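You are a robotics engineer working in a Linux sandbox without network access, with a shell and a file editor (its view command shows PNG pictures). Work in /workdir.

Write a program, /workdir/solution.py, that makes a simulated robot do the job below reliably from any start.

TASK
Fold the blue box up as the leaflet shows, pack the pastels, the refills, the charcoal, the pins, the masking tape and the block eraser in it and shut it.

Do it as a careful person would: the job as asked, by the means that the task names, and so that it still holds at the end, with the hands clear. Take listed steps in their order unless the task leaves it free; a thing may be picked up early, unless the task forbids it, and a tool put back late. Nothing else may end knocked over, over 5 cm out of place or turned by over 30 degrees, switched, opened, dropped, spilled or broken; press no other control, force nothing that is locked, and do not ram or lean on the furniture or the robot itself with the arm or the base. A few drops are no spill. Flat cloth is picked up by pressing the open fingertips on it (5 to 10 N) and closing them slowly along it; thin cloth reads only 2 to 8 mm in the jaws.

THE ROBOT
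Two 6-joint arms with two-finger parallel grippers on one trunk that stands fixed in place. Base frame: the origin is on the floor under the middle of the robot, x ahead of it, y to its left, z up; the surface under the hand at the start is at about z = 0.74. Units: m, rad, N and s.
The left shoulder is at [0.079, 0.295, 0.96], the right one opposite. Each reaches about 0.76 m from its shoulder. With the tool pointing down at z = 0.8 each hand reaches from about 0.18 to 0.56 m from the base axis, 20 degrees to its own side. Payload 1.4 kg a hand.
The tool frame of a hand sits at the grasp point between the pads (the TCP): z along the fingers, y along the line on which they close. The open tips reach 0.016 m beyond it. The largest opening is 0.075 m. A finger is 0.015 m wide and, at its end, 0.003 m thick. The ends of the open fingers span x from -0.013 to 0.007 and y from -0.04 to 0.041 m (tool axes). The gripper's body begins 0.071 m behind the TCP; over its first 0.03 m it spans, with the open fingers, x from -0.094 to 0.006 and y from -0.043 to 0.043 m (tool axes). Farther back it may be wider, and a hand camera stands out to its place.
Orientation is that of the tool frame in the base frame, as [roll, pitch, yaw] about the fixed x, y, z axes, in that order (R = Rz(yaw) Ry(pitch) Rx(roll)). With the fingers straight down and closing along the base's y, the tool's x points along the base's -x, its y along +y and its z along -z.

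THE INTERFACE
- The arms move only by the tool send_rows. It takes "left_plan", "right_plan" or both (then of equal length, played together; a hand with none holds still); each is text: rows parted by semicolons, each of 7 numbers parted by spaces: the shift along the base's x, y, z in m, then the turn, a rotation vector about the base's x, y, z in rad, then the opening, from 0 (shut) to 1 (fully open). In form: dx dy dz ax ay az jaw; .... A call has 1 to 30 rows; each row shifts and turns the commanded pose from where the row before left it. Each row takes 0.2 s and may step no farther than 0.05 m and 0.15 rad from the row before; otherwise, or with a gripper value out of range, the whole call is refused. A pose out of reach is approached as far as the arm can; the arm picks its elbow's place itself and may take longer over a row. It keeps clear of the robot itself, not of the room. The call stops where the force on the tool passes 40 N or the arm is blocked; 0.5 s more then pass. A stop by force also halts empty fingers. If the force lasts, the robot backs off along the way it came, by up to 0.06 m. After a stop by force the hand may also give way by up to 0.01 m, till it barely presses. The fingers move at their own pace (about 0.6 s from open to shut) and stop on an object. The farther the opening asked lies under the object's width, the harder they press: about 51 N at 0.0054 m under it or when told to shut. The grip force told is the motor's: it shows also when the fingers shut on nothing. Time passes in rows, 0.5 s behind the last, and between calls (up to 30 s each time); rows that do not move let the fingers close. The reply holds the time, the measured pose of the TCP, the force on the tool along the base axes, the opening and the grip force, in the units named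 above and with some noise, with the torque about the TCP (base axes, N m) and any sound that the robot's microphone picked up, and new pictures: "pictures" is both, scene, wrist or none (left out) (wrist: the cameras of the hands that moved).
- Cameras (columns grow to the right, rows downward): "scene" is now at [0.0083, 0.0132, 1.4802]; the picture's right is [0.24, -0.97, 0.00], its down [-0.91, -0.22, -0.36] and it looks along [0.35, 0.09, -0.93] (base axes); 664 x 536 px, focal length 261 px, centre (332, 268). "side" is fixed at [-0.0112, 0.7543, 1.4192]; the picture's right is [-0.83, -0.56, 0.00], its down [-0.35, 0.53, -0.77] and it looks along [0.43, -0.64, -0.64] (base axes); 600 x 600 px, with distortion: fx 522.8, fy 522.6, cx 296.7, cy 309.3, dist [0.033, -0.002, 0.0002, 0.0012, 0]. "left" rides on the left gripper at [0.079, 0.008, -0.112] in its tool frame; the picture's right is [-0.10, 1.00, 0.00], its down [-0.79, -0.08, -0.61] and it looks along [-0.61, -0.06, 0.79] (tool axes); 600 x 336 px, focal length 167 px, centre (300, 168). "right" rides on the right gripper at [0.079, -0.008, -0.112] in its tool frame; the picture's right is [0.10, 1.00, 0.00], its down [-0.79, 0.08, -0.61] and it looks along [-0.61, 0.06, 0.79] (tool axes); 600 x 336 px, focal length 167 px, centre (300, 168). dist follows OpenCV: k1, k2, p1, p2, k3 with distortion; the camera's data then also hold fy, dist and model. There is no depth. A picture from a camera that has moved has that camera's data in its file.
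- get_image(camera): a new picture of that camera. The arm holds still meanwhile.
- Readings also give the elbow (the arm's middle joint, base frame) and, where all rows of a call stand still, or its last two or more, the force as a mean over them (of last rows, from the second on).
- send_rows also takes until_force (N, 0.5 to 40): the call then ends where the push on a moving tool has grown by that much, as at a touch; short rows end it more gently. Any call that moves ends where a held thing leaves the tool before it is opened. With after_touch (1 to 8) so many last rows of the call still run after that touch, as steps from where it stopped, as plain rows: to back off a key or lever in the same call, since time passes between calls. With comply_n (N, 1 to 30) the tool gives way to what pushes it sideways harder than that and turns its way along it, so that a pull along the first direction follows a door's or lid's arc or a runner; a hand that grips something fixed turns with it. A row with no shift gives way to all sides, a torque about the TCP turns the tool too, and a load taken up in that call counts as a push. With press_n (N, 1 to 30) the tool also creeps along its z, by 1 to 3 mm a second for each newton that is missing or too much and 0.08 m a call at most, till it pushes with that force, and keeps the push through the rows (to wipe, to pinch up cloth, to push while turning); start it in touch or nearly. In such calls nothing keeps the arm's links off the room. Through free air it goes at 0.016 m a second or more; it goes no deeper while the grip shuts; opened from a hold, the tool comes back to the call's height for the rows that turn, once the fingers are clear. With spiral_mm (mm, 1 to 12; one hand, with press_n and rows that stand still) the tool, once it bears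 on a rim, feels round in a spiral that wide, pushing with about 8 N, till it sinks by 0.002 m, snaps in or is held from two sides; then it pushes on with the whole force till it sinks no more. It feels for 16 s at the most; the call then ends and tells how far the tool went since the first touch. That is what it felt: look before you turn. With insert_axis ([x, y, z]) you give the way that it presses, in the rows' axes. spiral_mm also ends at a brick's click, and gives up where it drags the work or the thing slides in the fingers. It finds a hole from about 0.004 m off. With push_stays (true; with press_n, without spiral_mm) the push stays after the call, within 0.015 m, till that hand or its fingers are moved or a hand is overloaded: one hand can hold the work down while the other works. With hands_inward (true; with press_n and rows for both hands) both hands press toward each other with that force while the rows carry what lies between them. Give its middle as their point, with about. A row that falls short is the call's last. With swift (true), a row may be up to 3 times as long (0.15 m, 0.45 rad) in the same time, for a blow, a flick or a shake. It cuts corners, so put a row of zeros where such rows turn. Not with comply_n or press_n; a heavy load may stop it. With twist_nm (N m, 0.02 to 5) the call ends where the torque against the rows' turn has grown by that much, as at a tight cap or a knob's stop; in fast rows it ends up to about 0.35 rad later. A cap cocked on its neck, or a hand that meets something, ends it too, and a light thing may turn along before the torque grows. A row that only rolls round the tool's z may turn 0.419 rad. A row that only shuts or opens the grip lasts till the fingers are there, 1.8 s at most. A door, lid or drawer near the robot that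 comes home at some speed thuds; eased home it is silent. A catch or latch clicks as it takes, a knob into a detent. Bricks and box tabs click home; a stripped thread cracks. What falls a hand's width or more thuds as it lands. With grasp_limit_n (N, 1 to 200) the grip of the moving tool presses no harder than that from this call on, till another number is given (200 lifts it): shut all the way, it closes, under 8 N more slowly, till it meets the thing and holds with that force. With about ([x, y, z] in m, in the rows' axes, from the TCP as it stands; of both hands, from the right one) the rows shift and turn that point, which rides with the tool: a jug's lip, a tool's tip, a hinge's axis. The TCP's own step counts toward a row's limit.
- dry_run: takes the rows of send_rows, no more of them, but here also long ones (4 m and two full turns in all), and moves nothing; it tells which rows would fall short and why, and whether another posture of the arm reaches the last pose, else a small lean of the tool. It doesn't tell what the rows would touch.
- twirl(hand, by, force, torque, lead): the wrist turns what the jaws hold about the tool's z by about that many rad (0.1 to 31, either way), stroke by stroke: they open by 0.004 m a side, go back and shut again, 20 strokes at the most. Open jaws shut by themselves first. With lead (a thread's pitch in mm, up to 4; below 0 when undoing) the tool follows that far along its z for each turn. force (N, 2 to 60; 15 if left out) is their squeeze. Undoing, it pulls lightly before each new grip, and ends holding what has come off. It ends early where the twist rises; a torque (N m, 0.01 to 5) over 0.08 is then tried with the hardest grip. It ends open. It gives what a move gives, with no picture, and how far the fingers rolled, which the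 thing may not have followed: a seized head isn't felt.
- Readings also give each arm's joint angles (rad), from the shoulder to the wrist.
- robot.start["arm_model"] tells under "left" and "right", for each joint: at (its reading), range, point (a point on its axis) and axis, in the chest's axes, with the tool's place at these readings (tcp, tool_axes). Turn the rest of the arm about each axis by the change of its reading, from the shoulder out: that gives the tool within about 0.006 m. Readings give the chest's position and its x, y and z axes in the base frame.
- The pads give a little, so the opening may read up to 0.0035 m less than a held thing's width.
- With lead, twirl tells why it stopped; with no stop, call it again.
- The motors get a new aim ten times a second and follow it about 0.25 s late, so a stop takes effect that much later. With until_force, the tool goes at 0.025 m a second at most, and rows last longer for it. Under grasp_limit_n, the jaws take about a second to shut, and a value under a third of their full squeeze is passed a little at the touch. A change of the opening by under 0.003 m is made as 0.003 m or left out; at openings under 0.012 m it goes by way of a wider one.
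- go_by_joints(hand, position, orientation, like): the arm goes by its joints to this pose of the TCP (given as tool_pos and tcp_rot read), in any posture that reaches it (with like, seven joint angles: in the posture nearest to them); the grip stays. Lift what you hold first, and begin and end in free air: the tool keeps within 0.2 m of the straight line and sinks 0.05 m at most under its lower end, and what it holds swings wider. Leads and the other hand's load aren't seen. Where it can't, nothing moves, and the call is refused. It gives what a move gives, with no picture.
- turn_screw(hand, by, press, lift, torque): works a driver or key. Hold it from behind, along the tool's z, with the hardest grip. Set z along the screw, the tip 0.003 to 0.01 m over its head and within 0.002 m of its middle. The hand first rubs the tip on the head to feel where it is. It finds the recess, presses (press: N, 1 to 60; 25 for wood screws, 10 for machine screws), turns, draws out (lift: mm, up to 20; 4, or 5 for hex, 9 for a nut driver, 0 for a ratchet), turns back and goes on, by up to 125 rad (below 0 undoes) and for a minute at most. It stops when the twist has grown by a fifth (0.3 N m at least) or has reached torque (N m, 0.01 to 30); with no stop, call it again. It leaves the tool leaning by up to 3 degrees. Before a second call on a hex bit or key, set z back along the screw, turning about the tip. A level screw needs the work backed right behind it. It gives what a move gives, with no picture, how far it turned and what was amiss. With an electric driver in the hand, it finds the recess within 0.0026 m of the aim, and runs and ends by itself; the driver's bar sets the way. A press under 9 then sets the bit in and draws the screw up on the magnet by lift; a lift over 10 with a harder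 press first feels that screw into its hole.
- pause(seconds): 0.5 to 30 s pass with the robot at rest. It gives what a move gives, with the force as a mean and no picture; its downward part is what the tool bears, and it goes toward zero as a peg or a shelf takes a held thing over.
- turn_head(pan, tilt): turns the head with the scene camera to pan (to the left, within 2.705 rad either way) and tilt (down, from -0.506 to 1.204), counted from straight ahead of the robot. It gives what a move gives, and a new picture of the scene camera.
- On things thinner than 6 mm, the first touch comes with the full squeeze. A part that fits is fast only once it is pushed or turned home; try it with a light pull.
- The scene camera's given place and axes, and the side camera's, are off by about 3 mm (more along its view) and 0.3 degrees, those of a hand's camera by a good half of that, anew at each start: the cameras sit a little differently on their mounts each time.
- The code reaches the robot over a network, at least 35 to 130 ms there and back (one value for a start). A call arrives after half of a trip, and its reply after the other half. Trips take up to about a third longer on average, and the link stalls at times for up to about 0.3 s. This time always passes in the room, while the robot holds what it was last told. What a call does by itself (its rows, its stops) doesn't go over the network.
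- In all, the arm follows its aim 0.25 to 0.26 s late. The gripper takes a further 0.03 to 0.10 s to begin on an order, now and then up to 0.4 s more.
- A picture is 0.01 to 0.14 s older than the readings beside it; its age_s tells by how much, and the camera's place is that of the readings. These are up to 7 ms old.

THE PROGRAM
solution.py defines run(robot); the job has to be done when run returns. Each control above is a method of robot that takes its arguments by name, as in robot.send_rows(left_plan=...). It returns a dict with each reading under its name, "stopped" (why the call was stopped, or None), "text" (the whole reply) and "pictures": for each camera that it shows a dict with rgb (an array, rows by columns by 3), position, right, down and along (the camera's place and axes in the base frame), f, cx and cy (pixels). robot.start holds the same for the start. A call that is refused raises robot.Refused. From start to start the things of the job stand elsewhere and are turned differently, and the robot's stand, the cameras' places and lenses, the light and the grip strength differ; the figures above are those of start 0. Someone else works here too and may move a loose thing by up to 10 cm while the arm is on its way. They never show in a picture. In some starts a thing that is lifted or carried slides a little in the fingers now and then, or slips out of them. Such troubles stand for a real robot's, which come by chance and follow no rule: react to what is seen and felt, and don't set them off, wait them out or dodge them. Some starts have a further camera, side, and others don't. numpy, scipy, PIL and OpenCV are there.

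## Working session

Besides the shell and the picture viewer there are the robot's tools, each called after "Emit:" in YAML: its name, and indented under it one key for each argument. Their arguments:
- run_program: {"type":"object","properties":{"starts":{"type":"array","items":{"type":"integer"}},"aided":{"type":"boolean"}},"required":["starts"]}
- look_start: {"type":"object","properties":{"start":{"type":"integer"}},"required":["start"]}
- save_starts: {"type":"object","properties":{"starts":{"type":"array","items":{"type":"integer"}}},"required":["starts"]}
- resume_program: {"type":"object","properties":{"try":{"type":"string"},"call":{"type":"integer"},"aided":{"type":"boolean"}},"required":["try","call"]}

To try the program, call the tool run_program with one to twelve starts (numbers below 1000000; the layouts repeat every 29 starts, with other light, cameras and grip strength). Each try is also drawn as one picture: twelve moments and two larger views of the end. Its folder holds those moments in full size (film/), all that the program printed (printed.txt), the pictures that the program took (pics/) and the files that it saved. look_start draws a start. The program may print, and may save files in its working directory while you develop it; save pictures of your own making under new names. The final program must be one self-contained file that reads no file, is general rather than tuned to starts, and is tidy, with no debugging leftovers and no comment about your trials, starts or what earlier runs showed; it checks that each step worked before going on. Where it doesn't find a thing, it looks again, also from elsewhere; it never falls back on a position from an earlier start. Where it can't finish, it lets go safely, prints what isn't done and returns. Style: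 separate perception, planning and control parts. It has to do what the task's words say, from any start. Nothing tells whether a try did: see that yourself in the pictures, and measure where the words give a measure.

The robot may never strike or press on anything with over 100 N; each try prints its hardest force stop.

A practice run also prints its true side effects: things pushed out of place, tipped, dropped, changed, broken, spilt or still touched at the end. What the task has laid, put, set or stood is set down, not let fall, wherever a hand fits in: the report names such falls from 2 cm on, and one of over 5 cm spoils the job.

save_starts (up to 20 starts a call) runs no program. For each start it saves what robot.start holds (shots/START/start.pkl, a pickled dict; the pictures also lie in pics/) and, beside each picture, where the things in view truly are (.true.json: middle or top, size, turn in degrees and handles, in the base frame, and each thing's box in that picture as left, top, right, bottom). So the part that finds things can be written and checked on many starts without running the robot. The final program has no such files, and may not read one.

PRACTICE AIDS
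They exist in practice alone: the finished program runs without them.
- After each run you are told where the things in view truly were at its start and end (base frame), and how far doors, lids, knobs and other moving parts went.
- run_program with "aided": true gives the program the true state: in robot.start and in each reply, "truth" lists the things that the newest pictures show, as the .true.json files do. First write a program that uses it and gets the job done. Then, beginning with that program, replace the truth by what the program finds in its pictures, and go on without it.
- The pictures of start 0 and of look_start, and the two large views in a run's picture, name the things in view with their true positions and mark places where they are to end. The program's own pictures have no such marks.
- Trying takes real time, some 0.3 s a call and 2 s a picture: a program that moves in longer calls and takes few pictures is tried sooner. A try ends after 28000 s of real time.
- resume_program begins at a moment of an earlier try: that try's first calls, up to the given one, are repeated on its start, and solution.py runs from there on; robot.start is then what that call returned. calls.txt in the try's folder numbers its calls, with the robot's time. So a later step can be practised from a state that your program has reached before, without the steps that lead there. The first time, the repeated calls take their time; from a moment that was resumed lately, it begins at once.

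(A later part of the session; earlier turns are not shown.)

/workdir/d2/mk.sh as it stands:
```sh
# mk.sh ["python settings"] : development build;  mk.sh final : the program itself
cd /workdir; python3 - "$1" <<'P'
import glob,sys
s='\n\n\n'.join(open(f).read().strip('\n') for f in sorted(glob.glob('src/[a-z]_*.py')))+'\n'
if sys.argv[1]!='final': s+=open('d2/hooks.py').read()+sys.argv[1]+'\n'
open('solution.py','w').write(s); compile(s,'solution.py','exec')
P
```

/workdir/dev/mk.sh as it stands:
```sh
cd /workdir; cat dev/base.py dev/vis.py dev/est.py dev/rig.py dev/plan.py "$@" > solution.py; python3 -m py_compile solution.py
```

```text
truly, parts that move: blue box lid flap turns from 90 (shut) to 0 (open) degrees: 0 at the start, 0 to 140 on the way, 86.5 at the end; blue box left front ear turns from 90 (shut) to 0 (open) degrees: -0 at the start, -23.8 to 146.9 on the way, 89.6 at the end; blue box right lid wing turns from 90 (shut) to 0 (open) degrees: 0 at the start, 0 to 157 on the way, 91.2 at the end; blue box left side turns from 90 (shut) to 0 (open) degrees: 0 at the start, 0 to 146.4 on the way, 89.7 at the end; blue box lid turns from 90 (shut) to 0 (open) degrees: -0 at the start, -0.4 to 95.1 on the way, 93.1 at the end; blue box left back ear turns from 90 (shut) to 0 (open) degrees: 0 at the start, -24.2 to 155.6 on the way, 89.4 at the end; blue box wall top turns from 90 (shut) to 0 (open) degrees: -0 at the start, -6.3 to 90.4 on the way, 89 at the end; blue box inner wall turns from 90 (shut) to 0 (open) degrees: -0 at the start, -0.3 to 111.9 on the way, 90.1 at the end
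| 0@12 pi:15 sw:84 sw:87 | 1@73 [Trouble stopped in row 10 (right hand): the force on the tool passed] pi:13 pi:29 sw:84 sw:85 | 2@160 <l:85 | 3@163 <l:85 sw:88 | 4@190 tu:85 | 5@211 tu:83 | 6@233 tu:90 | 7@262 tu:91 | 8@283 pi:6/2 pi:19/12 cr:44,42,22 tu:90,96/73,42/105 pr:89 | 9@411 pi:16 sw:72 | 10@445 pi:17 sw:90 | 11@488 pi:18 sw:93 | 12@527 pas:+2-0 y0 | 13@545 ref:-1-2 y0 | 14@565 cha:+2-2 y1 | 15@584 pin:-4+1 y0 | 16@605 mas:+0+1 y0 | 17@626 [Trouble the block eraser is no longer between the fingers] blo:+1-0 y2 | 18@653 <l:91 | 19@656 <l:94 | 20@658 | 21@660 <l:90 <l:89 li:12,1 pu:37,2 | 22@704 cl:92,90/93 pr:91/95 pr:94 | END@759 t=1706 cpu=181

start 235: the program ran to its end; ended at 1697 s after 763 calls; force stops 0; side effects: none; picture: runs/135_start235/film.png
truly, at the start (base frame, m): blue box middle [0.386, -0.085, 0.741], turned -24.0 degrees; pastels middle [0.402, 0.311, 0.753], turned -100.0 degrees; blue box inside top [0.387, -0.084, 0.743], turned -24.0 degrees; refills middle [0.38, -0.385, 0.753], turned -81.0 degrees; charcoal middle [0.484, 0.291, 0.753], turned -110.0 degrees; pins middle [0.465, -0.378, 0.753], turned -91.0 degrees; masking tape middle [0.567, 0.271, 0.754], turned -101.0 degrees; block eraser middle [0.55, -0.371, 0.753], turned -82.0 degrees; blue box front wall middle [0.347, -0.175, 0.741], turned to -0.0 degrees (shut 90.0, open 0.0); blue box wall top middle [0.336, -0.199, 0.741], turned to -0.0 degrees (shut 90.0, open 0.0); blue box inner wall middle [0.325, -0.223, 0.741], turned to 0.0 degrees (shut 90.0, open 0.0); blue box left lid wing middle [0.364, 0.136, 0.741], turned to 0.0 degrees (shut 90.0, open 0.0); blue box left back ear middle [0.316, 0.052, 0.741], turned to 0.0 degrees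 (shut 90.0, open 0.0); blue box right front ear middle [0.456, -0.225, 0.741], turned to -0.0 degrees (shut 90.0, open 0.0); blue box left front ear middle [0.236, -0.128, 0.741], turned to -0.0 degrees (shut 90.0, open 0.0); blue box lid middle [0.463, 0.089, 0.741], turned to 0.0 degrees (shut 90.0, open 0.0)
truly, at the end (base frame, m): blue box middle [0.365, -0.089, 0.741], turned -1.0 degrees; pastels middle [0.318, -0.067, 0.751], turned 0.0 degrees; blue box inside top [0.365, -0.087, 0.743], turned -1.0 degrees; refills middle [0.404, -0.104, 0.751], turned 178.0 degrees; charcoal middle [0.322, -0.117, 0.751], turned 0.0 degrees; pins middle [0.421, -0.06, 0.751], turned -92.0 degrees; masking tape middle [0.377, -0.048, 0.752], turned -101.0 degrees; block eraser middle [0.406, -0.13, 0.751], turned 1.0 degrees; cork pad middle [0.466, -0.377, 0.742], turned -85.0 degrees; blue box wall top middle [0.363, -0.16, 0.788], turned to 92.6 degrees (shut 90.0, open 0.0); blue box left front ear middle [0.296, -0.159, 0.765], turned to 89.6 degrees (shut 90.0, open 0.0); felt pad middle [0.486, 0.295, 0.742], turned -103.0 degrees; rocker button middle [0.53, -0.53, 0.748], turned -90.0 degrees; blue box front wall middle [0.363, -0.163, 0.765], turned to 89.4 degrees (shut 90.0, open 0.0); blue box inner wall middle [0.363, -0.156, 0.765], turned to 86.5 degrees (shut 90.0, open 0.0); blue box lid flap middle [0.363, -0.152, 0.768], turned to 86.5 degrees (shut 90.0, open 0.0)
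truly, parts that move: blue box front wall turns from 90 (shut) to 0 (open) degrees: -0 at the start, -0.2 to 90.7 on the way, 89.4 at the end; blue box wall top turns from 90 (shut) to 0 (open) degrees: -0 at the start, -3.4 to 94 on the way, 92.6 at the end; blue box inner wall turns from 90 (shut) to 0 (open) degrees: 0 at the start, -2 to 124.9 on the way, 86.5 at the end; blue box left lid wing turns from 90 (shut) to 0 (open) degrees: 0 at the start, 0 to 154.1 on the way, 89.3 at the end; blue box left back ear turns from 90 (shut) to 0 (open) degrees: 0 at the start, -30.8 to 156.8 on the way, 89.4 at the end; blue box right front ear turns from 90 (shut) to 0 (open) degrees: -0 at the start, -27.8 to 146.1 on the way, 89.6 at the end; blue box left front ear turns from 90 (shut) to 0 (open) degrees: -0 at the start, -30.2 to 145.4 on the way, 89.6 at the end; blue box lid turns from 90 (shut) to 0 (open) degrees: 0 at the start, -0.5 to 95 on the way, 93 at the end
| 0@12 pi:16 sw:85 | 1@48 pi:16 sw:88/85 | 2@81 <l:83 sw:87 | 3@103 <l:84 sw:87 | 4@127 tu:83 | 5@148 tu:84 | 6@167 tu:91 | 7@186 tu:89 | 8@214 pi:7/11 pi:16 cr:17/24,64/12,12/59 tu:63/52,35,65/72 cr:26/30,68/47,10/28 tu:90,102/79,87/100 pr:89 | 9@410 pi:18 sw:76 | 10@441 pi:17 sw:89 | 11@488 pi:18 sw:91 | 12@522 pas:+2-1 y0 | 13@541 [Trouble a finger has landed on something] ref:+1+0 y2 | 14@569 cha:+1-1 y0 | 15@589 pin:-3+2 y0 | 16@607 mas:-1-2 y0 | 17@626 blo:-1+1 y2 | 18@645 <l:90 | 19@648 <l:91 | 20@650 | 21@674 <l:90 <l:87 li:14,-1 pu:37,2 | 22@711 cl:96,85/94 pr:101/95 pr:99/93 | END@762 t=1697 cpu=222

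start 236: the program ran to its end; ended at 1721 s after 803 calls; force stops 2, the hardest at 44 N; side effects: none; picture: runs/135_start236/film.png
truly, at the start (base frame, m): blue box middle [0.455, -0.202, 0.741], turned -13.0 degrees; pastels middle [0.333, 0.23, 0.753], turned -92.0 degrees; blue box inside top [0.455, -0.2, 0.743], turned -13.0 degrees; refills middle [0.463, -0.474, 0.753], turned -85.0 degrees; charcoal middle [0.417, 0.222, 0.753], turned -102.0 degrees; pins middle [0.548, -0.472, 0.753], turned -95.0 degrees; masking tape middle [0.502, 0.214, 0.754], turned -93.0 degrees; block eraser middle [0.633, -0.47, 0.753], turned -86.0 degrees; blue box left lid wing middle [0.392, 0.011, 0.741], turned to 0.0 degrees (shut 90.0, open 0.0); blue box left front ear middle [0.315, -0.272, 0.741], turned to -0.0 degrees (shut 90.0, open 0.0); blue box left side middle [0.338, -0.175, 0.741], turned to 0.0 degrees (shut 90.0, open 0.0); blue box left back ear middle [0.36, -0.08, 0.741], turned to 0.0 degrees (shut 90.0, open 0.0); blue box front wall middle [0.433, -0.297, 0.741], turned to -0.0 degrees (shut 90.0, open 0.0); blue box wall top middle [0.427, -0.323, 0.741], turned to -0.0 degrees (shut 90.0, open 0.0); blue box inner wall middle [0.421, -0.349, 0.741], turned to 0.0 degrees (shut 90.0, open 0.0); blue box lid middle [0.498, -0.017, 0.741], turned to 0.0 degrees (shut 90.0, open 0.0)
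truly, at the end (base frame, m): blue box middle [0.373, -0.132, 0.741], turned 8.0 degrees; pastels middle [0.325, -0.119, 0.751], turned 8.0 degrees; blue box inside top [0.373, -0.13, 0.743], turned 8.0 degrees; refills middle [0.417, -0.142, 0.751], turned 7.0 degrees; charcoal middle [0.341, -0.164, 0.751], turned -172.0 degrees; pins middle [0.425, -0.098, 0.751], turned -177.0 degrees; masking tape middle [0.381, -0.087, 0.752], turned -89.0 degrees; block eraser middle [0.419, -0.167, 0.751], turned -170.0 degrees; blue box left front ear middle [0.316, -0.211, 0.765], turned to 89.6 degrees (shut 90.0, open 0.0); blue box wall top middle [0.383, -0.202, 0.788], turned to 93.0 degrees (shut 90.0, open 0.0); blue box front wall middle [0.383, -0.206, 0.765], turned to 89.4 degrees (shut 90.0, open 0.0); blue box inner wall middle [0.382, -0.198, 0.765], turned to 86.1 degrees (shut 90.0, open 0.0); blue box lid flap middle [0.382, -0.194, 0.768], turned to 86.6 degrees (shut 90.0, open 0.0); felt pad middle [0.417, 0.234, 0.742], turned -99.0 degrees; blue box left side middle [0.277, -0.145, 0.765], turned to 89.7 degrees (shut 90.0, open 0.0); blue box left lid wing middle [0.282, -0.14, 0.77], turned to 91.1 degrees (shut 90.0, open 0.0)
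truly, parts that move: blue box left lid wing turns from 90 (shut) to 0 (open) degrees: 0 at the start, 0 to 157.7 on the way, 91.1 at the end; blue box left front ear turns from 90 (shut) to 0 (open) degrees: -0 at the start, -22.5 to 147.3 on the way, 89.6 at the end; blue box left side turns from 90 (shut) to 0 (open) degrees: 0 at the start, 0 to 145.9 on the way, 89.7 at the end; blue box left back ear turns from 90 (shut) to 0 (open) degrees: 0 at the start, -22.9 to 156 on the way, 89.4 at the end; blue box front wall turns from 90 (shut) to 0 (open) degrees: -0 at the start, -0.5 to 90.5 on the way, 89.4 at the end; blue box wall top turns from 90 (shut) to 0 (open) degrees: -0 at the start, -1 to 94.3 on the way, 93 at the end; blue box inner wall turns from 90 (shut) to 0 (open) degrees: 0 at the start, -15.3 to 124.9 on the way, 86.1 at the end; blue box lid turns from 90 (shut) to 0 (open) degrees: 0 at the start, -0.4 to 95 on the way, 93 at the end
| 0@12 pi:5 pi:16 sw:82 sw:87 | 1@84 [Trouble stopped in row 10 (right hand): the force on the tool passed] pi:12 pi:25 sw:85 sw:87 | 2@171 <l:89 | 3@173 <l:87 | 4@175 tu:86 | 5@196 tu:84 | 6@220 tu:89 | 7@241 tu:89 | 8@261 pi:-7/0 pi:1/5 pi:5/12 pi:15/20 cr:33,73/42,4/35 [Trouble stopped in row 16 (right hand): the force on the tool passed] tu:53/50,7/42,83/49 cr:41/34,15/51,47/17 tu:88,72/80,24/99 pr:90 | 9@468 pi:18 sw:72 | 10@499 pi:15/18 sw:92 | 11@547 pi:17 sw:91 | 12@581 pas:+4-3 y0 | 13@600 ref:+2-1 y1 | 14@619 cha:+7+0 y1 | 15@639 pin:-6-2 y0 | 16@657 mas:-1+1 y0 | 17@677 [Trouble the block eraser is no longer between the fingers] blo:-2-6 y1 | 18@705 <l:92 | 19@708 <l:91 | 20@710 | 21@712 <l:88 <l:87 li:14,-0 pu:36,3 | 22@751 cl:98,93 pr:89/95 pr:97/93 | END@802 t=1721 cpu=169

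start 237: the program ran to its end; ended at 1422 s after 646 calls; force stops 0; side effects: none; picture: runs/135_start237/film.png
truly, at the start (base frame, m): blue box middle [0.441, -0.107, 0.741], turned 6.0 degrees; pastels middle [0.598, 0.316, 0.753], turned 93.0 degrees; blue box inside top [0.441, -0.105, 0.743], turned 6.0 degrees; refills middle [0.484, -0.518, 0.753], turned 32.0 degrees; charcoal middle [0.513, 0.318, 0.753], turned 83.0 degrees; pins middle [0.444, -0.443, 0.753], turned 22.0 degrees; masking tape middle [0.428, 0.32, 0.754], turned 92.0 degrees; block eraser middle [0.404, -0.368, 0.753], turned 31.0 degrees; blue box left lid wing middle [0.312, 0.074, 0.741], turned to 0.0 degrees (shut 90.0, open 0.0); blue box lid middle [0.421, 0.082, 0.741], turned to 0.0 degrees (shut 90.0, open 0.0); blue box lid flap middle [0.413, 0.17, 0.741], turned to 0.0 degrees (shut 90.0, open 0.0); blue box left back ear middle [0.312, -0.022, 0.741], turned to 0.0 degrees (shut 90.0, open 0.0); blue box back wall middle [0.431, -0.01, 0.741], turned to -0.0 degrees (shut 90.0, open 0.0); blue box left side middle [0.321, -0.119, 0.741], turned to 0.0 degrees (shut 90.0, open 0.0); blue box left front ear middle [0.332, -0.219, 0.741], turned to -0.0 degrees (shut 90.0, open 0.0); blue box right lid wing middle [0.53, 0.096, 0.741], turned to 0.0 degrees (shut 90.0, open 0.0)
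truly, at the end (base frame, m): blue box middle [0.348, -0.094, 0.741], turned 1.0 degrees; pastels middle [0.301, -0.071, 0.751], turned 3.0 degrees; blue box inside top [0.348, -0.092, 0.743], turned 1.0 degrees; refills middle [0.39, -0.109, 0.751], turned 1.0 degrees; charcoal middle [0.308, -0.122, 0.751], turned 1.0 degrees; pins middle [0.403, -0.068, 0.751], turned 23.0 degrees; block eraser middle [0.391, -0.135, 0.751], turned 179.0 degrees; cork pad middle [0.444, -0.443, 0.742], turned 28.0 degrees; blue box wall top middle [0.35, -0.165, 0.788], turned to 91.8 degrees (shut 90.0, open 0.0); blue box left front ear middle [0.282, -0.166, 0.765], turned to 89.6 degrees (shut 90.0, open 0.0); blue box front wall middle [0.35, -0.168, 0.765], turned to 89.4 degrees (shut 90.0, open 0.0); blue box inner wall middle [0.35, -0.161, 0.765], turned to 87.3 degrees (shut 90.0, open 0.0); blue box lid flap middle [0.35, -0.157, 0.77], turned to 87.0 degrees (shut 90.0, open 0.0); felt pad middle [0.513, 0.318, 0.742], turned 89.0 degrees; blue box right front ear middle [0.417, -0.164, 0.765], turned to 89.6 degrees (shut 90.0, open 0.0); rocker button middle [0.58, -0.53, 0.748], turned -90.0 degrees
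truly, parts that move: blue box left lid wing turns from 90 (shut) to 0 (open) degrees: 0 at the start, 0 to 152.7 on the way, 88.5 at the end; blue box lid turns from 90 (shut) to 0 (open) degrees: 0 at the start, -0.4 to 94.4 on the way, 92.6 at the end; blue box lid flap turns from 90 (shut) to 0 (open) degrees: 0 at the start, 0 to 146.2 on the way, 87 at the end; blue box left back ear turns from 90 (shut) to 0 (open) degrees: 0 at the start, -27.8 to 155.8 on the way, 89.4 at the end; blue box back wall turns from 90 (shut) to 0 (open) degrees: -0 at the start, -0.9 to 90.6 on the way, 87.3 at the end; blue box left side turns from 90 (shut) to 0 (open) degrees: 0 at the start, 0 to 147.9 on the way, 89.6 at the end; blue box left front ear turns from 90 (shut) to 0 (open) degrees: -0 at the start, -27.8 to 146.1 on the way, 89.6 at the end; blue box right lid wing turns from 90 (shut) to 0 (open) degrees: 0 at the start, 0 to 149.9 on the way, 87.7 at the end
| 0@12 pi:16 sw:86 | 1@47 pi:16 sw:86 | 2@87 <l:88 | 3@89 <l:84 sw:87 | 4@115 tu:84 | 5@135 tu:84 | 6@154 tu:88 | 7@173 tu:87 tu:89 | 8@212 pi:5 pi:15 cr:28,68/46,9/30 tu:90,98/76,86/103 pr:90 | 9@316 pi:20 sw:75 | 10@356 pi:26/21 sw:88 | 11@405 pi:18 sw:89 | 12@439 pas:+6+2 y2 | 13@457 ref:+1+0 y2 | 14@475 cha:+6-1 y2 | 15@493 pin:-4-1 y0 | 16@513 mas:-1+2 y0 | 17@531 blo:+1+3 y0 | 18@549 <l:89 | 19@552 <l:89 | 20@554 | 21@556 <l:89 <l:90 li:14,-2 pu:35,3 | 22@594 cl:88,92 pr:87/94 pr:92 | END@645 t=1422 cpu=136

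start 238: the program ran to its end; ended at 1736 s after 793 calls; force stops 1, the hardest at 40 N; side effects: none; picture: runs/135_start238/film.png
truly, at the start (base frame, m): blue box middle [0.444, -0.031, 0.741], turned -11.0 degrees; pastels middle [0.505, 0.389, 0.753], turned 85.0 degrees; blue box inside top [0.444, -0.029, 0.743], turned -11.0 degrees; refills middle [0.486, -0.366, 0.753], turned 68.0 degrees; charcoal middle [0.421, 0.402, 0.753], turned 75.0 degrees; pins middle [0.41, -0.328, 0.753], turned 58.0 degrees; masking tape middle [0.337, 0.416, 0.754], turned 84.0 degrees; block eraser middle [0.333, -0.291, 0.753], turned 67.0 degrees; blue box inner wall middle [0.415, -0.179, 0.741], turned to 0.0 degrees (shut 90.0, open 0.0); blue box wall top middle [0.42, -0.153, 0.741], turned to -0.0 degrees (shut 90.0, open 0.0); blue box front wall middle [0.425, -0.127, 0.741], turned to -0.0 degrees (shut 90.0, open 0.0); blue box left front ear middle [0.307, -0.106, 0.741], turned to -0.0 degrees (shut 90.0, open 0.0); blue box left side middle [0.326, -0.008, 0.741], turned to 0.0 degrees (shut 90.0, open 0.0); cork pad middle [0.41, -0.328, 0.742], turned 64.0 degrees; blue box right front ear middle [0.543, -0.152, 0.741], turned to -0.0 degrees (shut 90.0, open 0.0); blue box right side middle [0.562, -0.053, 0.741], turned to 0.0 degrees (shut 90.0, open 0.0)
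truly, at the end (base frame, m): blue box middle [0.358, -0.069, 0.741], turned -2.0 degrees; pastels middle [0.309, -0.044, 0.751], turned -2.0 degrees; blue box inside top [0.358, -0.067, 0.743], turned -2.0 degrees; refills middle [0.399, -0.084, 0.751], turned -2.0 degrees; charcoal middle [0.314, -0.094, 0.751], turned -3.0 degrees; pins middle [0.414, -0.042, 0.751], turned 56.0 degrees; masking tape middle [0.371, -0.025, 0.752], turned 82.0 degrees; block eraser middle [0.399, -0.113, 0.751], turned 175.0 degrees; felt pad middle [0.421, 0.402, 0.742], turned 81.0 degrees; cork pad middle [0.41, -0.328, 0.742], turned 64.0 degrees; blue box wall top middle [0.355, -0.14, 0.789], turned to 88.3 degrees (shut 90.0, open 0.0); blue box left front ear middle [0.288, -0.138, 0.765], turned to 89.6 degrees (shut 90.0, open 0.0); blue box front wall middle [0.355, -0.143, 0.765], turned to 89.4 degrees (shut 90.0, open 0.0); blue box inner wall middle [0.356, -0.136, 0.766], turned to 90.8 degrees (shut 90.0, open 0.0); blue box lid flap middle [0.356, -0.132, 0.77], turned to 87.1 degrees (shut 90.0, open 0.0); rocker button middle [0.58, -0.43, 0.748], turned -90.0 degrees
truly, parts that move: blue box inner wall turns from 90 (shut) to 0 (open) degrees: 0 at the start, -9.9 to 112.7 on the way, 90.8 at the end; blue box wall top turns from 90 (shut) to 0 (open) degrees: -0 at the start, -0 to 90.2 on the way, 88.3 at the end; blue box front wall turns from 90 (shut) to 0 (open) degrees: -0 at the start, -0.3 to 90.5 on the way, 89.4 at the end; blue box left front ear turns from 90 (shut) to 0 (open) degrees: -0 at the start, -37.7 to 146 on the way, 89.6 at the end; blue box left side turns from 90 (shut) to 0 (open) degrees: 0 at the start, 0 to 150.7 on the way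, 89.6 at the end; blue box right front ear turns from 90 (shut) to 0 (open) degrees: -0 at the start, -17.7 to 145.4 on the way, 89.6 at the end; blue box right side turns from 90 (shut) to 0 (open) degrees: 0 at the start, 0 to 144.2 on the way, 89.1 at the end; blue box left lid wing turns from 90 (shut) to 0 (open) degrees: 0 at the start, 0 to 152.2 on the way, 88.4 at the end
| 0@12 pi:48/21 sw:19 sw:89 | 1@84 [Trouble stopped in row 10 (right hand): the force on the tool passed] pi:17 sw:86 | 2@120 <l:85 sw:91 | 3@149 <l:85 | 4@155 tu:84 | 5@184 tu:84 | 6@205 tu:90 | 7@224 tu:89 | 8@252 pi:10 pi:21/17 cr:46/40,10/41,55/30 tu:58/52,6/44,100/65 cr:29,46/42,21 tu:89,69/77,93/102 pr:91 | 9@437 pi:20 sw:75 | 10@470 pi:37/18 sw:10/18 pi:30 sw:90 | 11@551 pi:19 sw:90 | 12@585 pas:+1-1 y0 | 13@603 ref:+1+0 y2 | 14@621 cha:+2+0 y2 | 15@641 pin:-4-1 y0 | 16@660 mas:-1+1 y0 | 17@679 blo:+1-2 y2 | 18@698 <l:88 | 19@701 <l:89 | 20@703 | 21@705 <l:91 <l:87 li:13,0 pu:36,3 | 22@743 cl:94,88/94 pr:87/95 pr:94 | END@792 t=1736 cpu=212

start 239: the program ran to its end; ended at 1548 s after 698 calls; force stops 0; side effects: none; picture: runs/135_start239/film.png
truly, at the start (base frame, m): blue box middle [0.463, -0.107, 0.741], turned 12.0 degrees; pastels middle [0.578, 0.291, 0.753], turned 76.0 degrees; blue box inside top [0.463, -0.106, 0.743], turned 12.0 degrees; refills middle [0.314, -0.414, 0.753], turned -84.0 degrees; charcoal middle [0.498, 0.317, 0.753], turned 66.0 degrees; pins middle [0.399, -0.411, 0.753], turned -94.0 degrees; masking tape middle [0.417, 0.343, 0.754], turned 75.0 degrees; block eraser middle [0.484, -0.408, 0.753], turned -85.0 degrees; blue box left side middle [0.346, -0.132, 0.741], turned to 0.0 degrees (shut 90.0, open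 0.0); blue box left front ear middle [0.366, -0.23, 0.741], turned to -0.0 degrees (shut 90.0, open 0.0); blue box left back ear middle [0.326, -0.037, 0.741], turned to 0.0 degrees (shut 90.0, open 0.0); blue box front wall middle [0.483, -0.203, 0.741], turned to -0.0 degrees (shut 90.0, open 0.0); felt pad middle [0.498, 0.317, 0.742], turned 72.0 degrees; blue box wall top middle [0.489, -0.229, 0.741], turned to -0.0 degrees (shut 90.0, open 0.0); blue box inner wall middle [0.494, -0.255, 0.741], turned to 0.0 degrees (shut 90.0, open 0.0); blue box back wall middle [0.443, -0.012, 0.741], turned to -0.0 degrees (shut 90.0, open 0.0)
truly, at the end (base frame, m): blue box middle [0.355, -0.088, 0.741], turned 1.0 degrees; pastels middle [0.306, -0.066, 0.751], turned -178.0 degrees; blue box inside top [0.355, -0.087, 0.743], turned 1.0 degrees; refills middle [0.399, -0.102, 0.751], turned 1.0 degrees; charcoal middle [0.312, -0.117, 0.751], turned 1.0 degrees; pins middle [0.413, -0.06, 0.751], turned -92.0 degrees; masking tape middle [0.368, -0.045, 0.752], turned 76.0 degrees; block eraser middle [0.399, -0.131, 0.751], turned 7.0 degrees; cork pad middle [0.399, -0.411, 0.742], turned -88.0 degrees; blue box wall top middle [0.356, -0.159, 0.788], turned to 92.5 degrees (shut 90.0, open 0.0); blue box left front ear middle [0.289, -0.16, 0.765], turned to 89.6 degrees (shut 90.0, open 0.0); felt pad middle [0.498, 0.317, 0.742], turned 72.0 degrees; blue box front wall middle [0.357, -0.163, 0.765], turned to 89.4 degrees (shut 90.0, open 0.0); blue box inner wall middle [0.356, -0.156, 0.765], turned to 86.6 degrees (shut 90.0, open 0.0); blue box lid flap middle [0.356, -0.151, 0.768], turned to 86.3 degrees (shut 90.0, open 0.0); blue box right front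 ear middle [0.424, -0.158, 0.765], turned to 89.6 degrees (shut 90.0, open 0.0)
truly, parts that move: blue box left side turns from 90 (shut) to 0 (open) degrees: 0 at the start, 0 to 148.9 on the way, 89.7 at the end; blue box left front ear turns from 90 (shut) to 0 (open) degrees: -0 at the start, -30.2 to 145.9 on the way, 89.6 at the end; blue box left back ear turns from 90 (shut) to 0 (open) degrees: 0 at the start, -30.8 to 156.3 on the way, 89.4 at the end; blue box front wall turns from 90 (shut) to 0 (open) degrees: -0 at the start, -0.1 to 90.5 on the way, 89.4 at the end; blue box wall top turns from 90 (shut) to 0 (open) degrees: -0 at the start, -5.8 to 93.8 on the way, 92.5 at the end; blue box inner wall turns from 90 (shut) to 0 (open) degrees: 0 at the start, 0 to 110.1 on the way, 86.6 at the end; blue box back wall turns from 90 (shut) to 0 (open) degrees: -0 at the start, -0.3 to 90.6 on the way, 87.4 at the end; blue box lid flap turns from 90 (shut) to 0 (open) degrees: 0 at the start, 0 to 140.9 on the way, 86.3 at the end
| 0@12 pi:19 sw:87 | 1@75 pi:13 pi:24 sw:85 | 2@123 <l:84 sw:90 | 3@145 <l:85 sw:87 | 4@169 tu:84 | 5@187 tu:84 | 6@206 tu:89 | 7@224 tu:89 | 8@243 pi:4 pi:14 pi:23 cr:28,68/48,10/30 tu:90,103/78,28/100 pr:89 | 9@366 pi:19 sw:74 | 10@399 pi:20 sw:88 | 11@443 pi:17 sw:88 | 12@476 pas:+8+1 y0 pas:+1+0 y0 | 13@510 ref:+4+0 y2 | 14@528 cha:+2-2 y2 | 15@546 pin:-1-1 y0 | 16@564 mas:-0+1 y0 | 17@583 blo:-0-2 y0 | 18@601 <l:88 | 19@607 <l:88 | 20@610 | 21@612 <l:89 <l:89 li:12,1 pu:37,3 | 22@650 cl:90,91/94 pr:91/95 pr:98/93 | END@697 t=1548 cpu=175

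start 240: the program ran to its end; ended at 1404 s after 623 calls; force stops 0; side effects: none; picture: runs/135_start240/film.png
truly, at the start (base frame, m): blue box middle [0.389, -0.069, 0.741], turned -10.0 degrees; pastels middle [0.442, 0.316, 0.753], turned -68.0 degrees; blue box inside top [0.389, -0.067, 0.743], turned -10.0 degrees; refills middle [0.335, -0.362, 0.753], turned -89.0 degrees; charcoal middle [0.523, 0.342, 0.753], turned -78.0 degrees; pins middle [0.419, -0.366, 0.753], turned -99.0 degrees; masking tape middle [0.603, 0.368, 0.754], turned -69.0 degrees; block eraser middle [0.504, -0.37, 0.753], turned -90.0 degrees; blue box front wall middle [0.372, -0.165, 0.741], turned to -0.0 degrees (shut 90.0, open 0.0); blue box wall top middle [0.367, -0.192, 0.741], turned to -0.0 degrees (shut 90.0, open 0.0); blue box inner wall middle [0.363, -0.218, 0.741], turned to 0.0 degrees (shut 90.0, open 0.0); blue box left front ear middle [0.253, -0.147, 0.741], turned to -0.0 degrees (shut 90.0, open 0.0); blue box right front ear middle [0.49, -0.188, 0.741], turned to -0.0 degrees (shut 90.0, open 0.0); blue box left side middle [0.27, -0.048, 0.741], turned to 0.0 degrees (shut 90.0, open 0.0); blue box right side middle [0.507, -0.09, 0.741], turned to 0.0 degrees (shut 90.0, open 0.0); blue box back wall middle [0.406, 0.027, 0.741], turned to -0.0 degrees (shut 90.0, open 0.0)
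truly, at the end (base frame, m): blue box middle [0.372, -0.088, 0.741], turned 5.0 degrees; pastels middle [0.325, -0.069, 0.751], turned 8.0 degrees; blue box inside top [0.372, -0.086, 0.743], turned 5.0 degrees; refills middle [0.417, -0.099, 0.751], turned 5.0 degrees; charcoal middle [0.333, -0.121, 0.751], turned 5.0 degrees; pins middle [0.425, -0.057, 0.751], turned -93.0 degrees; masking tape middle [0.382, -0.046, 0.752], turned -64.0 degrees; block eraser middle [0.42, -0.126, 0.751], turned 10.0 degrees; cork pad middle [0.419, -0.366, 0.742], turned -93.0 degrees; blue box left front ear middle [0.311, -0.165, 0.765], turned to 89.6 degrees (shut 90.0, open 0.0); rocker button middle [0.53, -0.48, 0.748], turned -90.0 degrees; blue box wall top middle [0.378, -0.159, 0.788], turned to 94.4 degrees (shut 90.0, open 0.0); square button middle [0.53, -0.535, 0.748], turned -90.0 degrees; felt pad middle [0.523, 0.342, 0.742], turned -72.0 degrees; blue box front wall middle [0.379, -0.162, 0.765], turned to 89.5 degrees (shut 90.0, open 0.0); blue box inner wall middle [0.378, -0.155, 0.765], turned to 85.6 degrees (shut 90.0, open 0.0)
truly, parts that move: blue box front wall turns from 90 (shut) to 0 (open) degrees: -0 at the start, -0.1 to 90.1 on the way, 89.5 at the end; blue box wall top turns from 90 (shut) to 0 (open) degrees: -0 at the start, -4.9 to 105.6 on the way, 94.4 at the end; blue box inner wall turns from 90 (shut) to 0 (open) degrees: 0 at the start, 0 to 116.3 on the way, 85.6 at the end; blue box left front ear turns from 90 (shut) to 0 (open) degrees: -0 at the start, -23.9 to 145.3 on the way, 89.6 at the end; blue box right front ear turns from 90 (shut) to 0 (open) degrees: -0 at the start, -23.8 to 145.3 on the way, 89.6 at the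 end; blue box left side turns from 90 (shut) to 0 (open) degrees: 0 at the start, 0 to 146.6 on the way, 89.8 at the end; blue box right side turns from 90 (shut) to 0 (open) degrees: 0 at the start, 0 to 146.5 on the way, 89.7 at the end; blue box back wall turns from 90 (shut) to 0 (open) degrees: -0 at the start, -1.8 to 90.6 on the way, 87.5 at the end
| 0@12 pi:12 pi:20 sw:86 | 1@57 pi:17 sw:86 | 2@100 <l:85 | 3@106 <l:84 sw:87 | 4@131 tu:84 | 5@151 tu:84 | 6@170 tu:91 | 7@188 tu:90 | 8@209 pi:7/11 pi:17 cr:44/33,10/57,60/24 tu:90,91/82,0/97 pr:91 | 9@304 pi:18 sw:74 | 10@339 pi:18 sw:89 | 11@375 pi:19 sw:89 | 12@409 pas:+5+1 y3 | 13@427 ref:+5+0 y0 | 14@446 cha:+5-1 y6 | 15@464 pin:-4-1 y0 | 16@483 mas:+1+1 y0 | 17@501 blo:+2-1 y4 | 18@523 <l:88 | 19@526 <l:89 | 20@528 | 21@530 <l:91 <l:90 li:13,-1 pu:36,3 | 22@568 cl:90,95 pr:98 pr:103/94 | END@622 t=1404 cpu=136

start 241: the program ran to its end; ended at 1637 s after 760 calls; force stops 1, the hardest at 40 N; side effects: none; picture: runs/135_start241/film.png
truly, at the start (base frame, m): blue box middle [0.511, 0.05, 0.741], turned 4.0 degrees; pastels middle [0.444, 0.441, 0.753], turned -86.0 degrees; blue box inside top [0.51, 0.052, 0.743], turned 4.0 degrees; refills middle [0.426, -0.267, 0.753], turned -82.0 degrees; charcoal middle [0.529, 0.44, 0.753], turned -96.0 degrees; pins middle [0.511, -0.261, 0.753], turned -92.0 degrees; masking tape middle [0.614, 0.439, 0.754], turned -87.0 degrees; block eraser middle [0.596, -0.254, 0.753], turned -83.0 degrees; handset back shell middle [0.603, -0.59, 0.75], turned -90.0 degrees; cork pad middle [0.511, -0.261, 0.742], turned -86.0 degrees; square button middle [0.63, -0.435, 0.748], turned -90.0 degrees; rocker button middle [0.63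, -0.38, 0.748], turned -90.0 degrees; big round button middle [0.68, -0.435, 0.748], turned -90.0 degrees; blue box left lid wing middle [0.387, 0.235, 0.741], turned to 0.0 degrees (shut 90.0, open 0.0); felt pad middle [0.529, 0.44, 0.742], turned -90.0 degrees; square button middle [0.68, -0.38, 0.748], turned -90.0 degrees
truly, at the end (base frame, m): blue box middle [0.395, -0.031, 0.741], turned 1.0 degrees; pastels middle [0.346, -0.01, 0.751], turned 3.0 degrees; blue box inside top [0.395, -0.029, 0.743], turned 1.0 degrees; refills middle [0.438, -0.047, 0.751], turned 2.0 degrees; charcoal middle [0.353, -0.061, 0.751], turned 1.0 degrees; pins middle [0.456, -0.004, 0.751], turned -91.0 degrees; masking tape middle [0.408, 0.013, 0.752], turned -86.0 degrees; block eraser middle [0.436, -0.068, 0.751], turned 1.0 degrees; felt pad middle [0.529, 0.44, 0.742], turned -90.0 degrees; cork pad middle [0.511, -0.262, 0.742], turned -85.0 degrees; blue box left front ear middle [0.329, -0.103, 0.765], turned to 89.6 degrees (shut 90.0, open 0.0); blue box wall top middle [0.396, -0.102, 0.789], turned to 88.1 degrees (shut 90.0, open 0.0); blue box front wall middle [0.396, -0.105, 0.765], turned to 89.4 degrees (shut 90.0, open 0.0); blue box inner wall middle [0.396, -0.098, 0.766], turned to 91.0 degrees (shut 90.0, open 0.0); blue box lid flap middle [0.396, -0.094, 0.769], turned to 86.8 degrees (shut 90.0, open 0.0)
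truly, parts that move: blue box left lid wing turns from 90 (shut) to 0 (open) degrees: 0 at the start, 0 to 149.8 on the way, 87.7 at the end; blue box lid flap turns from 90 (shut) to 0 (open) degrees: 0 at the start, 0 to 145.5 on the way, 86.8 at the end; blue box lid turns from 90 (shut) to 0 (open) degrees: 0 at the start, -0.3 to 94.7 on the way, 92.8 at the end; blue box left back ear turns from 90 (shut) to 0 (open) degrees: 0 at the start, -38.7 to 156.8 on the way, 89.4 at the end; blue box front wall turns from 90 (shut) to 0 (open) degrees: -0 at the start, -0.3 to 90.5 on the way, 89.4 at the end; blue box wall top turns from 90 (shut) to 0 (open) degrees: -0 at the start, -0 to 89.5 on the way, 88.1 at the end; blue box inner wall turns from 90 (shut) to 0 (open) degrees: 0 at the start, 0 to 113.9 on the way, 91 at the end; blue box back wall turns from 90 (shut) to 0 (open) degrees: -0 at the start, -2.1 to 90.6 on the way, 87.3 at the end
| 0@12 [Trouble stopped in row 4 (right hand): the force on the tool passed ] pi:1 pi:19 sw:87 | 1@109 pi:13 pi:23 sw:86 | 2@164 <l:83 sw:92 | 3@191 <l:85 | 4@197 tu:84 | 5@225 tu:84 | 6@245 tu:88 | 7@263 tu:89 | 8@282 pi:11 pi:21/18 cr:27,40/43,40/37 tu:90,78/71,50/108 pr:90 | 9@411 pi:18 sw:77 | 10@445 pi:18 sw:87 | 11@492 pi:18 sw:89 | 12@528 pas:+1+0 y0 | 13@547 ref:+1-1 y0 | 14@566 cha:+3-1 y0 | 15@586 pin:+0-1 y0 | 16@604 mas:-0+1 y0 | 17@624 blo:-2+5 y2 | 18@643 <l:87 | 19@646 <l:89 | 20@648 | 21@672 <l:85 <l:86 li:13,0 pu:37,3 | 22@709 cl:91,90 pr:89/95 pr:92 | END@759 t=1637 cpu=196

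start 160: the program ran to its end; ended at 1578 s after 701 calls; force stops 0; side effects: none; picture: runs/135_start160/film.png
truly, at the start (base frame, m): blue box middle [0.461, -0.035, 0.741], turned 5.0 degrees; pastels middle [0.296, 0.383, 0.753], turned -89.0 degrees; blue box inside top [0.461, -0.033, 0.743], turned 5.0 degrees; refills middle [0.513, -0.318, 0.753], turned -76.0 degrees; charcoal middle [0.381, 0.378, 0.753], turned -99.0 degrees; pins middle [0.597, -0.304, 0.753], turned -86.0 degrees; masking tape middle [0.466, 0.373, 0.754], turned -90.0 degrees; block eraser middle [0.681, -0.289, 0.753], turned -77.0 degrees; blue box left lid wing middle [0.334, 0.147, 0.741], turned to 0.0 degrees (shut 90.0, open 0.0); blue box lid flap middle [0.435, 0.242, 0.741], turned to 0.0 degrees (shut 90.0, open 0.0); blue box lid middle [0.443, 0.155, 0.741], turned to 0.0 degrees (shut 90.0, open 0.0); blue box left back ear middle [0.333, 0.051, 0.741], turned to 0.0 degrees (shut 90.0, open 0.0); blue box back wall middle [0.452, 0.063, 0.741], turned to -0.0 degrees (shut 90.0, open 0.0); felt pad middle [0.381, 0.378, 0.742], turned -93.0 degrees; blue box right lid wing middle [0.552, 0.168, 0.741], turned to 0.0 degrees (shut 90.0, open 0.0); blue box left side middle [0.342, -0.046, 0.741], turned to 0.0 degrees (shut 90.0, open 0.0)
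truly, at the end (base frame, m): blue box middle [0.39, -0.091, 0.741], turned 8.0 degrees; pastels middle [0.34, -0.076, 0.751], turned 9.0 degrees; blue box inside top [0.389, -0.089, 0.743], turned 8.0 degrees; refills middle [0.431, -0.102, 0.751], turned 8.0 degrees; charcoal middle [0.351, -0.127, 0.751], turned -172.0 degrees; pins middle [0.446, -0.055, 0.751], turned -78.0 degrees; masking tape middle [0.396, -0.048, 0.752], turned -82.0 degrees; block eraser middle [0.436, -0.128, 0.751], turned -167.0 degrees; felt pad middle [0.381, 0.378, 0.742], turned -93.0 degrees; blue box left front ear middle [0.333, -0.171, 0.765], turned to 89.6 degrees (shut 90.0, open 0.0); blue box wall top middle [0.4, -0.161, 0.789], turned to 90.2 degrees (shut 90.0, open 0.0); blue box front wall middle [0.4, -0.165, 0.765], turned to 89.4 degrees (shut 90.0, open 0.0); blue box inner wall middle [0.399, -0.158, 0.765], turned to 88.9 degrees (shut 90.0, open 0.0); blue box lid flap middle [0.399, -0.153, 0.77], turned to 87.0 degrees (shut 90.0, open 0.0); rocker button middle [0.58, -0.43, 0.748], turned -90.0 degrees; square button middle [0.58, -0.485, 0.748], turned -90.0 degrees
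truly, parts that move: blue box left lid wing turns from 90 (shut) to 0 (open) degrees: 0 at the start, 0 to 153.5 on the way, 88.8 at the end; blue box lid flap turns from 90 (shut) to 0 (open) degrees: 0 at the start, 0 to 144.4 on the way, 87 at the end; blue box lid turns from 90 (shut) to 0 (open) degrees: 0 at the start, -0.4 to 94.8 on the way, 92.6 at the end; blue box left back ear turns from 90 (shut) to 0 (open) degrees: 0 at the start, -33.9 to 156.1 on the way, 89.4 at the end; blue box back wall turns from 90 (shut) to 0 (open) degrees: -0 at the start, -1 to 90.6 on the way, 87.3 at the end; blue box right lid wing turns from 90 (shut) to 0 (open) degrees: 0 at the start, 0 to 153.6 on the way, 89 at the end; blue box left side turns from 90 (shut) to 0 (open) degrees: 0 at the start, 0 to 149.6 on the way, 89.6 at the end; blue box left front ear turns from 90 (shut) to 0 (open) degrees: -0 at the start, -33.3 to 145.6 on the way, 89.6 at the end
| 0@12 pi:19 sw:86 | 1@74 pi:17 sw:83 sw:92/87 | 2@132 <l:84 sw:90 | 3@157 <l:88 | 4@159 tu:84 | 5@178 tu:84 | 6@197 tu:90 | 7@214 tu:91 | 8@243 pi:4 pi:14 pi:17 cr:23/27,70/46,18/38 tu:89,89/74,94/105 pr:91 | 9@369 pi:17 sw:75 | 10@401 pi:16 sw:89 | 11@446 pi:18 sw:91 | 12@481 pas:+2-0 y1 | 13@501 ref:-2-2 y2 | 14@519 cha:-2-1 y0 | 15@539 pin:+0+0 y0 | 16@558 mas:-0-1 y0 | 17@577 [Trouble the block eraser is no longer between the fingers] blo:-1-6 y1 | 18@602 <l:89 | 19@605 <l:91 | 20@607 | 21@609 <l:89 <l:89 li:14,-1 pu:36,3 | 22@651 cl:96,89/93 pr:89/95 pr:91 | END@700 t=1578 cpu=195

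start 170: the program ran to its end; ended at 1588 s after 741 calls; force stops 0; side effects: none; picture: runs/135_start170/film.png
truly, at the start (base frame, m): blue box middle [0.453, -0.115, 0.741], turned -3.0 degrees; pastels middle [0.511, 0.247, 0.753], turned -99.0 degrees; blue box inside top [0.453, -0.114, 0.743], turned -3.0 degrees; refills middle [0.317, -0.465, 0.753], turned -101.0 degrees; charcoal middle [0.594, 0.228, 0.753], turned -109.0 degrees; pins middle [0.4, -0.487, 0.753], turned -111.0 degrees; masking tape middle [0.677, 0.209, 0.754], turned -100.0 degrees; block eraser middle [0.482, -0.508, 0.753], turned -102.0 degrees; blue box left front ear middle [0.329, -0.21, 0.741], turned to -0.0 degrees (shut 90.0, open 0.0); blue box left side middle [0.333, -0.11, 0.741], turned to 0.0 degrees (shut 90.0, open 0.0); blue box front wall middle [0.449, -0.213, 0.741], turned to -0.0 degrees (shut 90.0, open 0.0); blue box wall top middle [0.448, -0.24, 0.741], turned to -0.0 degrees (shut 90.0, open 0.0); blue box inner wall middle [0.447, -0.266, 0.741], turned to 0.0 degrees (shut 90.0, open 0.0); blue box left back ear middle [0.338, -0.013, 0.741], turned to 0.0 degrees (shut 90.0, open 0.0); blue box back wall middle [0.458, -0.018, 0.741], turned to -0.0 degrees (shut 90.0, open 0.0); blue box right front ear middle [0.569, -0.22, 0.741], turned to -0.0 degrees (shut 90.0, open 0.0)
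truly, at the end (base frame, m): blue box middle [0.35, -0.096, 0.741], turned -2.0 degrees; blue box inside top [0.35, -0.094, 0.743], turned -2.0 degrees; refills middle [0.389, -0.112, 0.751], turned -1.0 degrees; pins middle [0.407, -0.07, 0.751], turned -112.0 degrees; masking tape middle [0.368, -0.053, 0.752], turned -102.0 degrees; block eraser middle [0.39, -0.138, 0.751], turned 1.0 degrees; cork pad middle [0.4, -0.487, 0.742], turned -104.0 degrees; blue box wall top middle [0.348, -0.167, 0.788], turned to 91.9 degrees (shut 90.0, open 0.0); blue box left front ear middle [0.28, -0.164, 0.765], turned to 89.6 degrees (shut 90.0, open 0.0); blue box front wall middle [0.348, -0.17, 0.765], turned to 89.4 degrees (shut 90.0, open 0.0); blue box inner wall middle [0.348, -0.163, 0.765], turned to 87.3 degrees (shut 90.0, open 0.0); blue box lid flap middle [0.348, -0.158, 0.77], turned to 86.9 degrees (shut 90.0, open 0.0); blue box right front ear middle [0.415, -0.169, 0.765], turned to 89.6 degrees (shut 90.0, open 0.0); blue box left side middle [0.254, -0.092, 0.765], turned to 89.6 degrees (shut 90.0, open 0.0); blue box left lid wing middle [0.258, -0.088, 0.771], turned to 87.8 degrees (shut 90.0, open 0.0); blue box lid middle [0.35, -0.088, 0.789], turned to 92.6 degrees (shut 90.0, open 0.0)
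truly, parts that move: blue box left front ear turns from 90 (shut) to 0 (open) degrees: -0 at the start, -25 to 145.9 on the way, 89.6 at the end; blue box left side turns from 90 (shut) to 0 (open) degrees: 0 at the start, 0 to 146.9 on the way, 89.6 at the end; blue box front wall turns from 90 (shut) to 0 (open) degrees: -0 at the start, -1 to 90.6 on the way, 89.4 at the end; blue box wall top turns from 90 (shut) to 0 (open) degrees: -0 at the start, -0.6 to 93.3 on the way, 91.9 at the end; blue box inner wall turns from 90 (shut) to 0 (open) degrees: 0 at the start, -15.3 to 113.2 on the way, 87.3 at the end; blue box left back ear turns from 90 (shut) to 0 (open) degrees: 0 at the start, -25.4 to 157.1 on the way, 89.4 at the end; blue box back wall turns from 90 (shut) to 0 (open) degrees: -0 at the start, -2.2 to 90.6 on the way, 87.3 at the end; blue box right front ear turns from 90 (shut) to 0 (open) degrees: -0 at the start, -26.8 to 145.6 on the way, 89.6 at the end
| 0@12 pi:31/19 sw:18 sw:88 | 1@94 pi:17 sw:87 | 2@129 <l:85 | 3@135 <l:83 sw:88 | 4@159 tu:84 | 5@181 tu:85 | 6@202 tu:91 | 7@219 tu:87 | 8@239 pi:9 pi:21 cr:22/25,67/44,19/38 tu:55/52,6/44,101/65 cr:38/33,16/49,48/19 tu:89,97/80,56/99 pr:90 | 9@410 pi:20 sw:74 | 10@446 pi:18 sw:88 | 11@492 pi:19 sw:90 | 12@527 pas:+5-1 y2 | 13@547 ref:-3-0 y2 | 14@567 cha:+5-1 y0 | 15@587 pin:-4-1 y0 | 16@605 mas:+4+1 y0 | 17@625 blo:-1+2 y0 | 18@644 <l:88 | 19@647 <l:90 | 20@649 | 21@651 <l:90 <l:86 li:14,-0 pu:37,1 | 22@692 cl:94,88/93 pr:91/94 pr:99/93 | END@740 t=1588 cpu=135
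```

```bash
cd /workdir && cp -r src src_bak_135 && bash d2/mk.sh final && python3 -c "import solution" && echo ok && awk 'length>120' solution.py | wc -l && wc -l solution.py && grep -n -i -E "aid|truth|debug|trace|open\(|pickle|RESUME" solution.py | head -20
```

```text
ok
0
3041 solution.py
43:    return sine * (np.arctan2(size, (np.trace(matrix, 0, -2, -1) - 1) / 2) / size)[..., None]
932:    """A picture laid flat on a level: its rows run along x, its columns along y."""
2483:        for item, spot in known.items():        # the truth lies between two sightings that agree
```

```bash
cd /workdir && grep -n "the truth lies" src/*.py && sed -i 's/# the truth lies between two sightings that agree/# an item lies between two sightings that agree/' src/*.py && bash d2/mk.sh final && python3 -c "import solution" && echo ok && cp solution.py solution_136.py && grep -n -i -E "truth|start [0-9]|trial|earlier run" solution.py
```

```text
src/g_workcell.py:256:        for item, spot in known.items():        # the truth lies between two sightings that agree
ok
```

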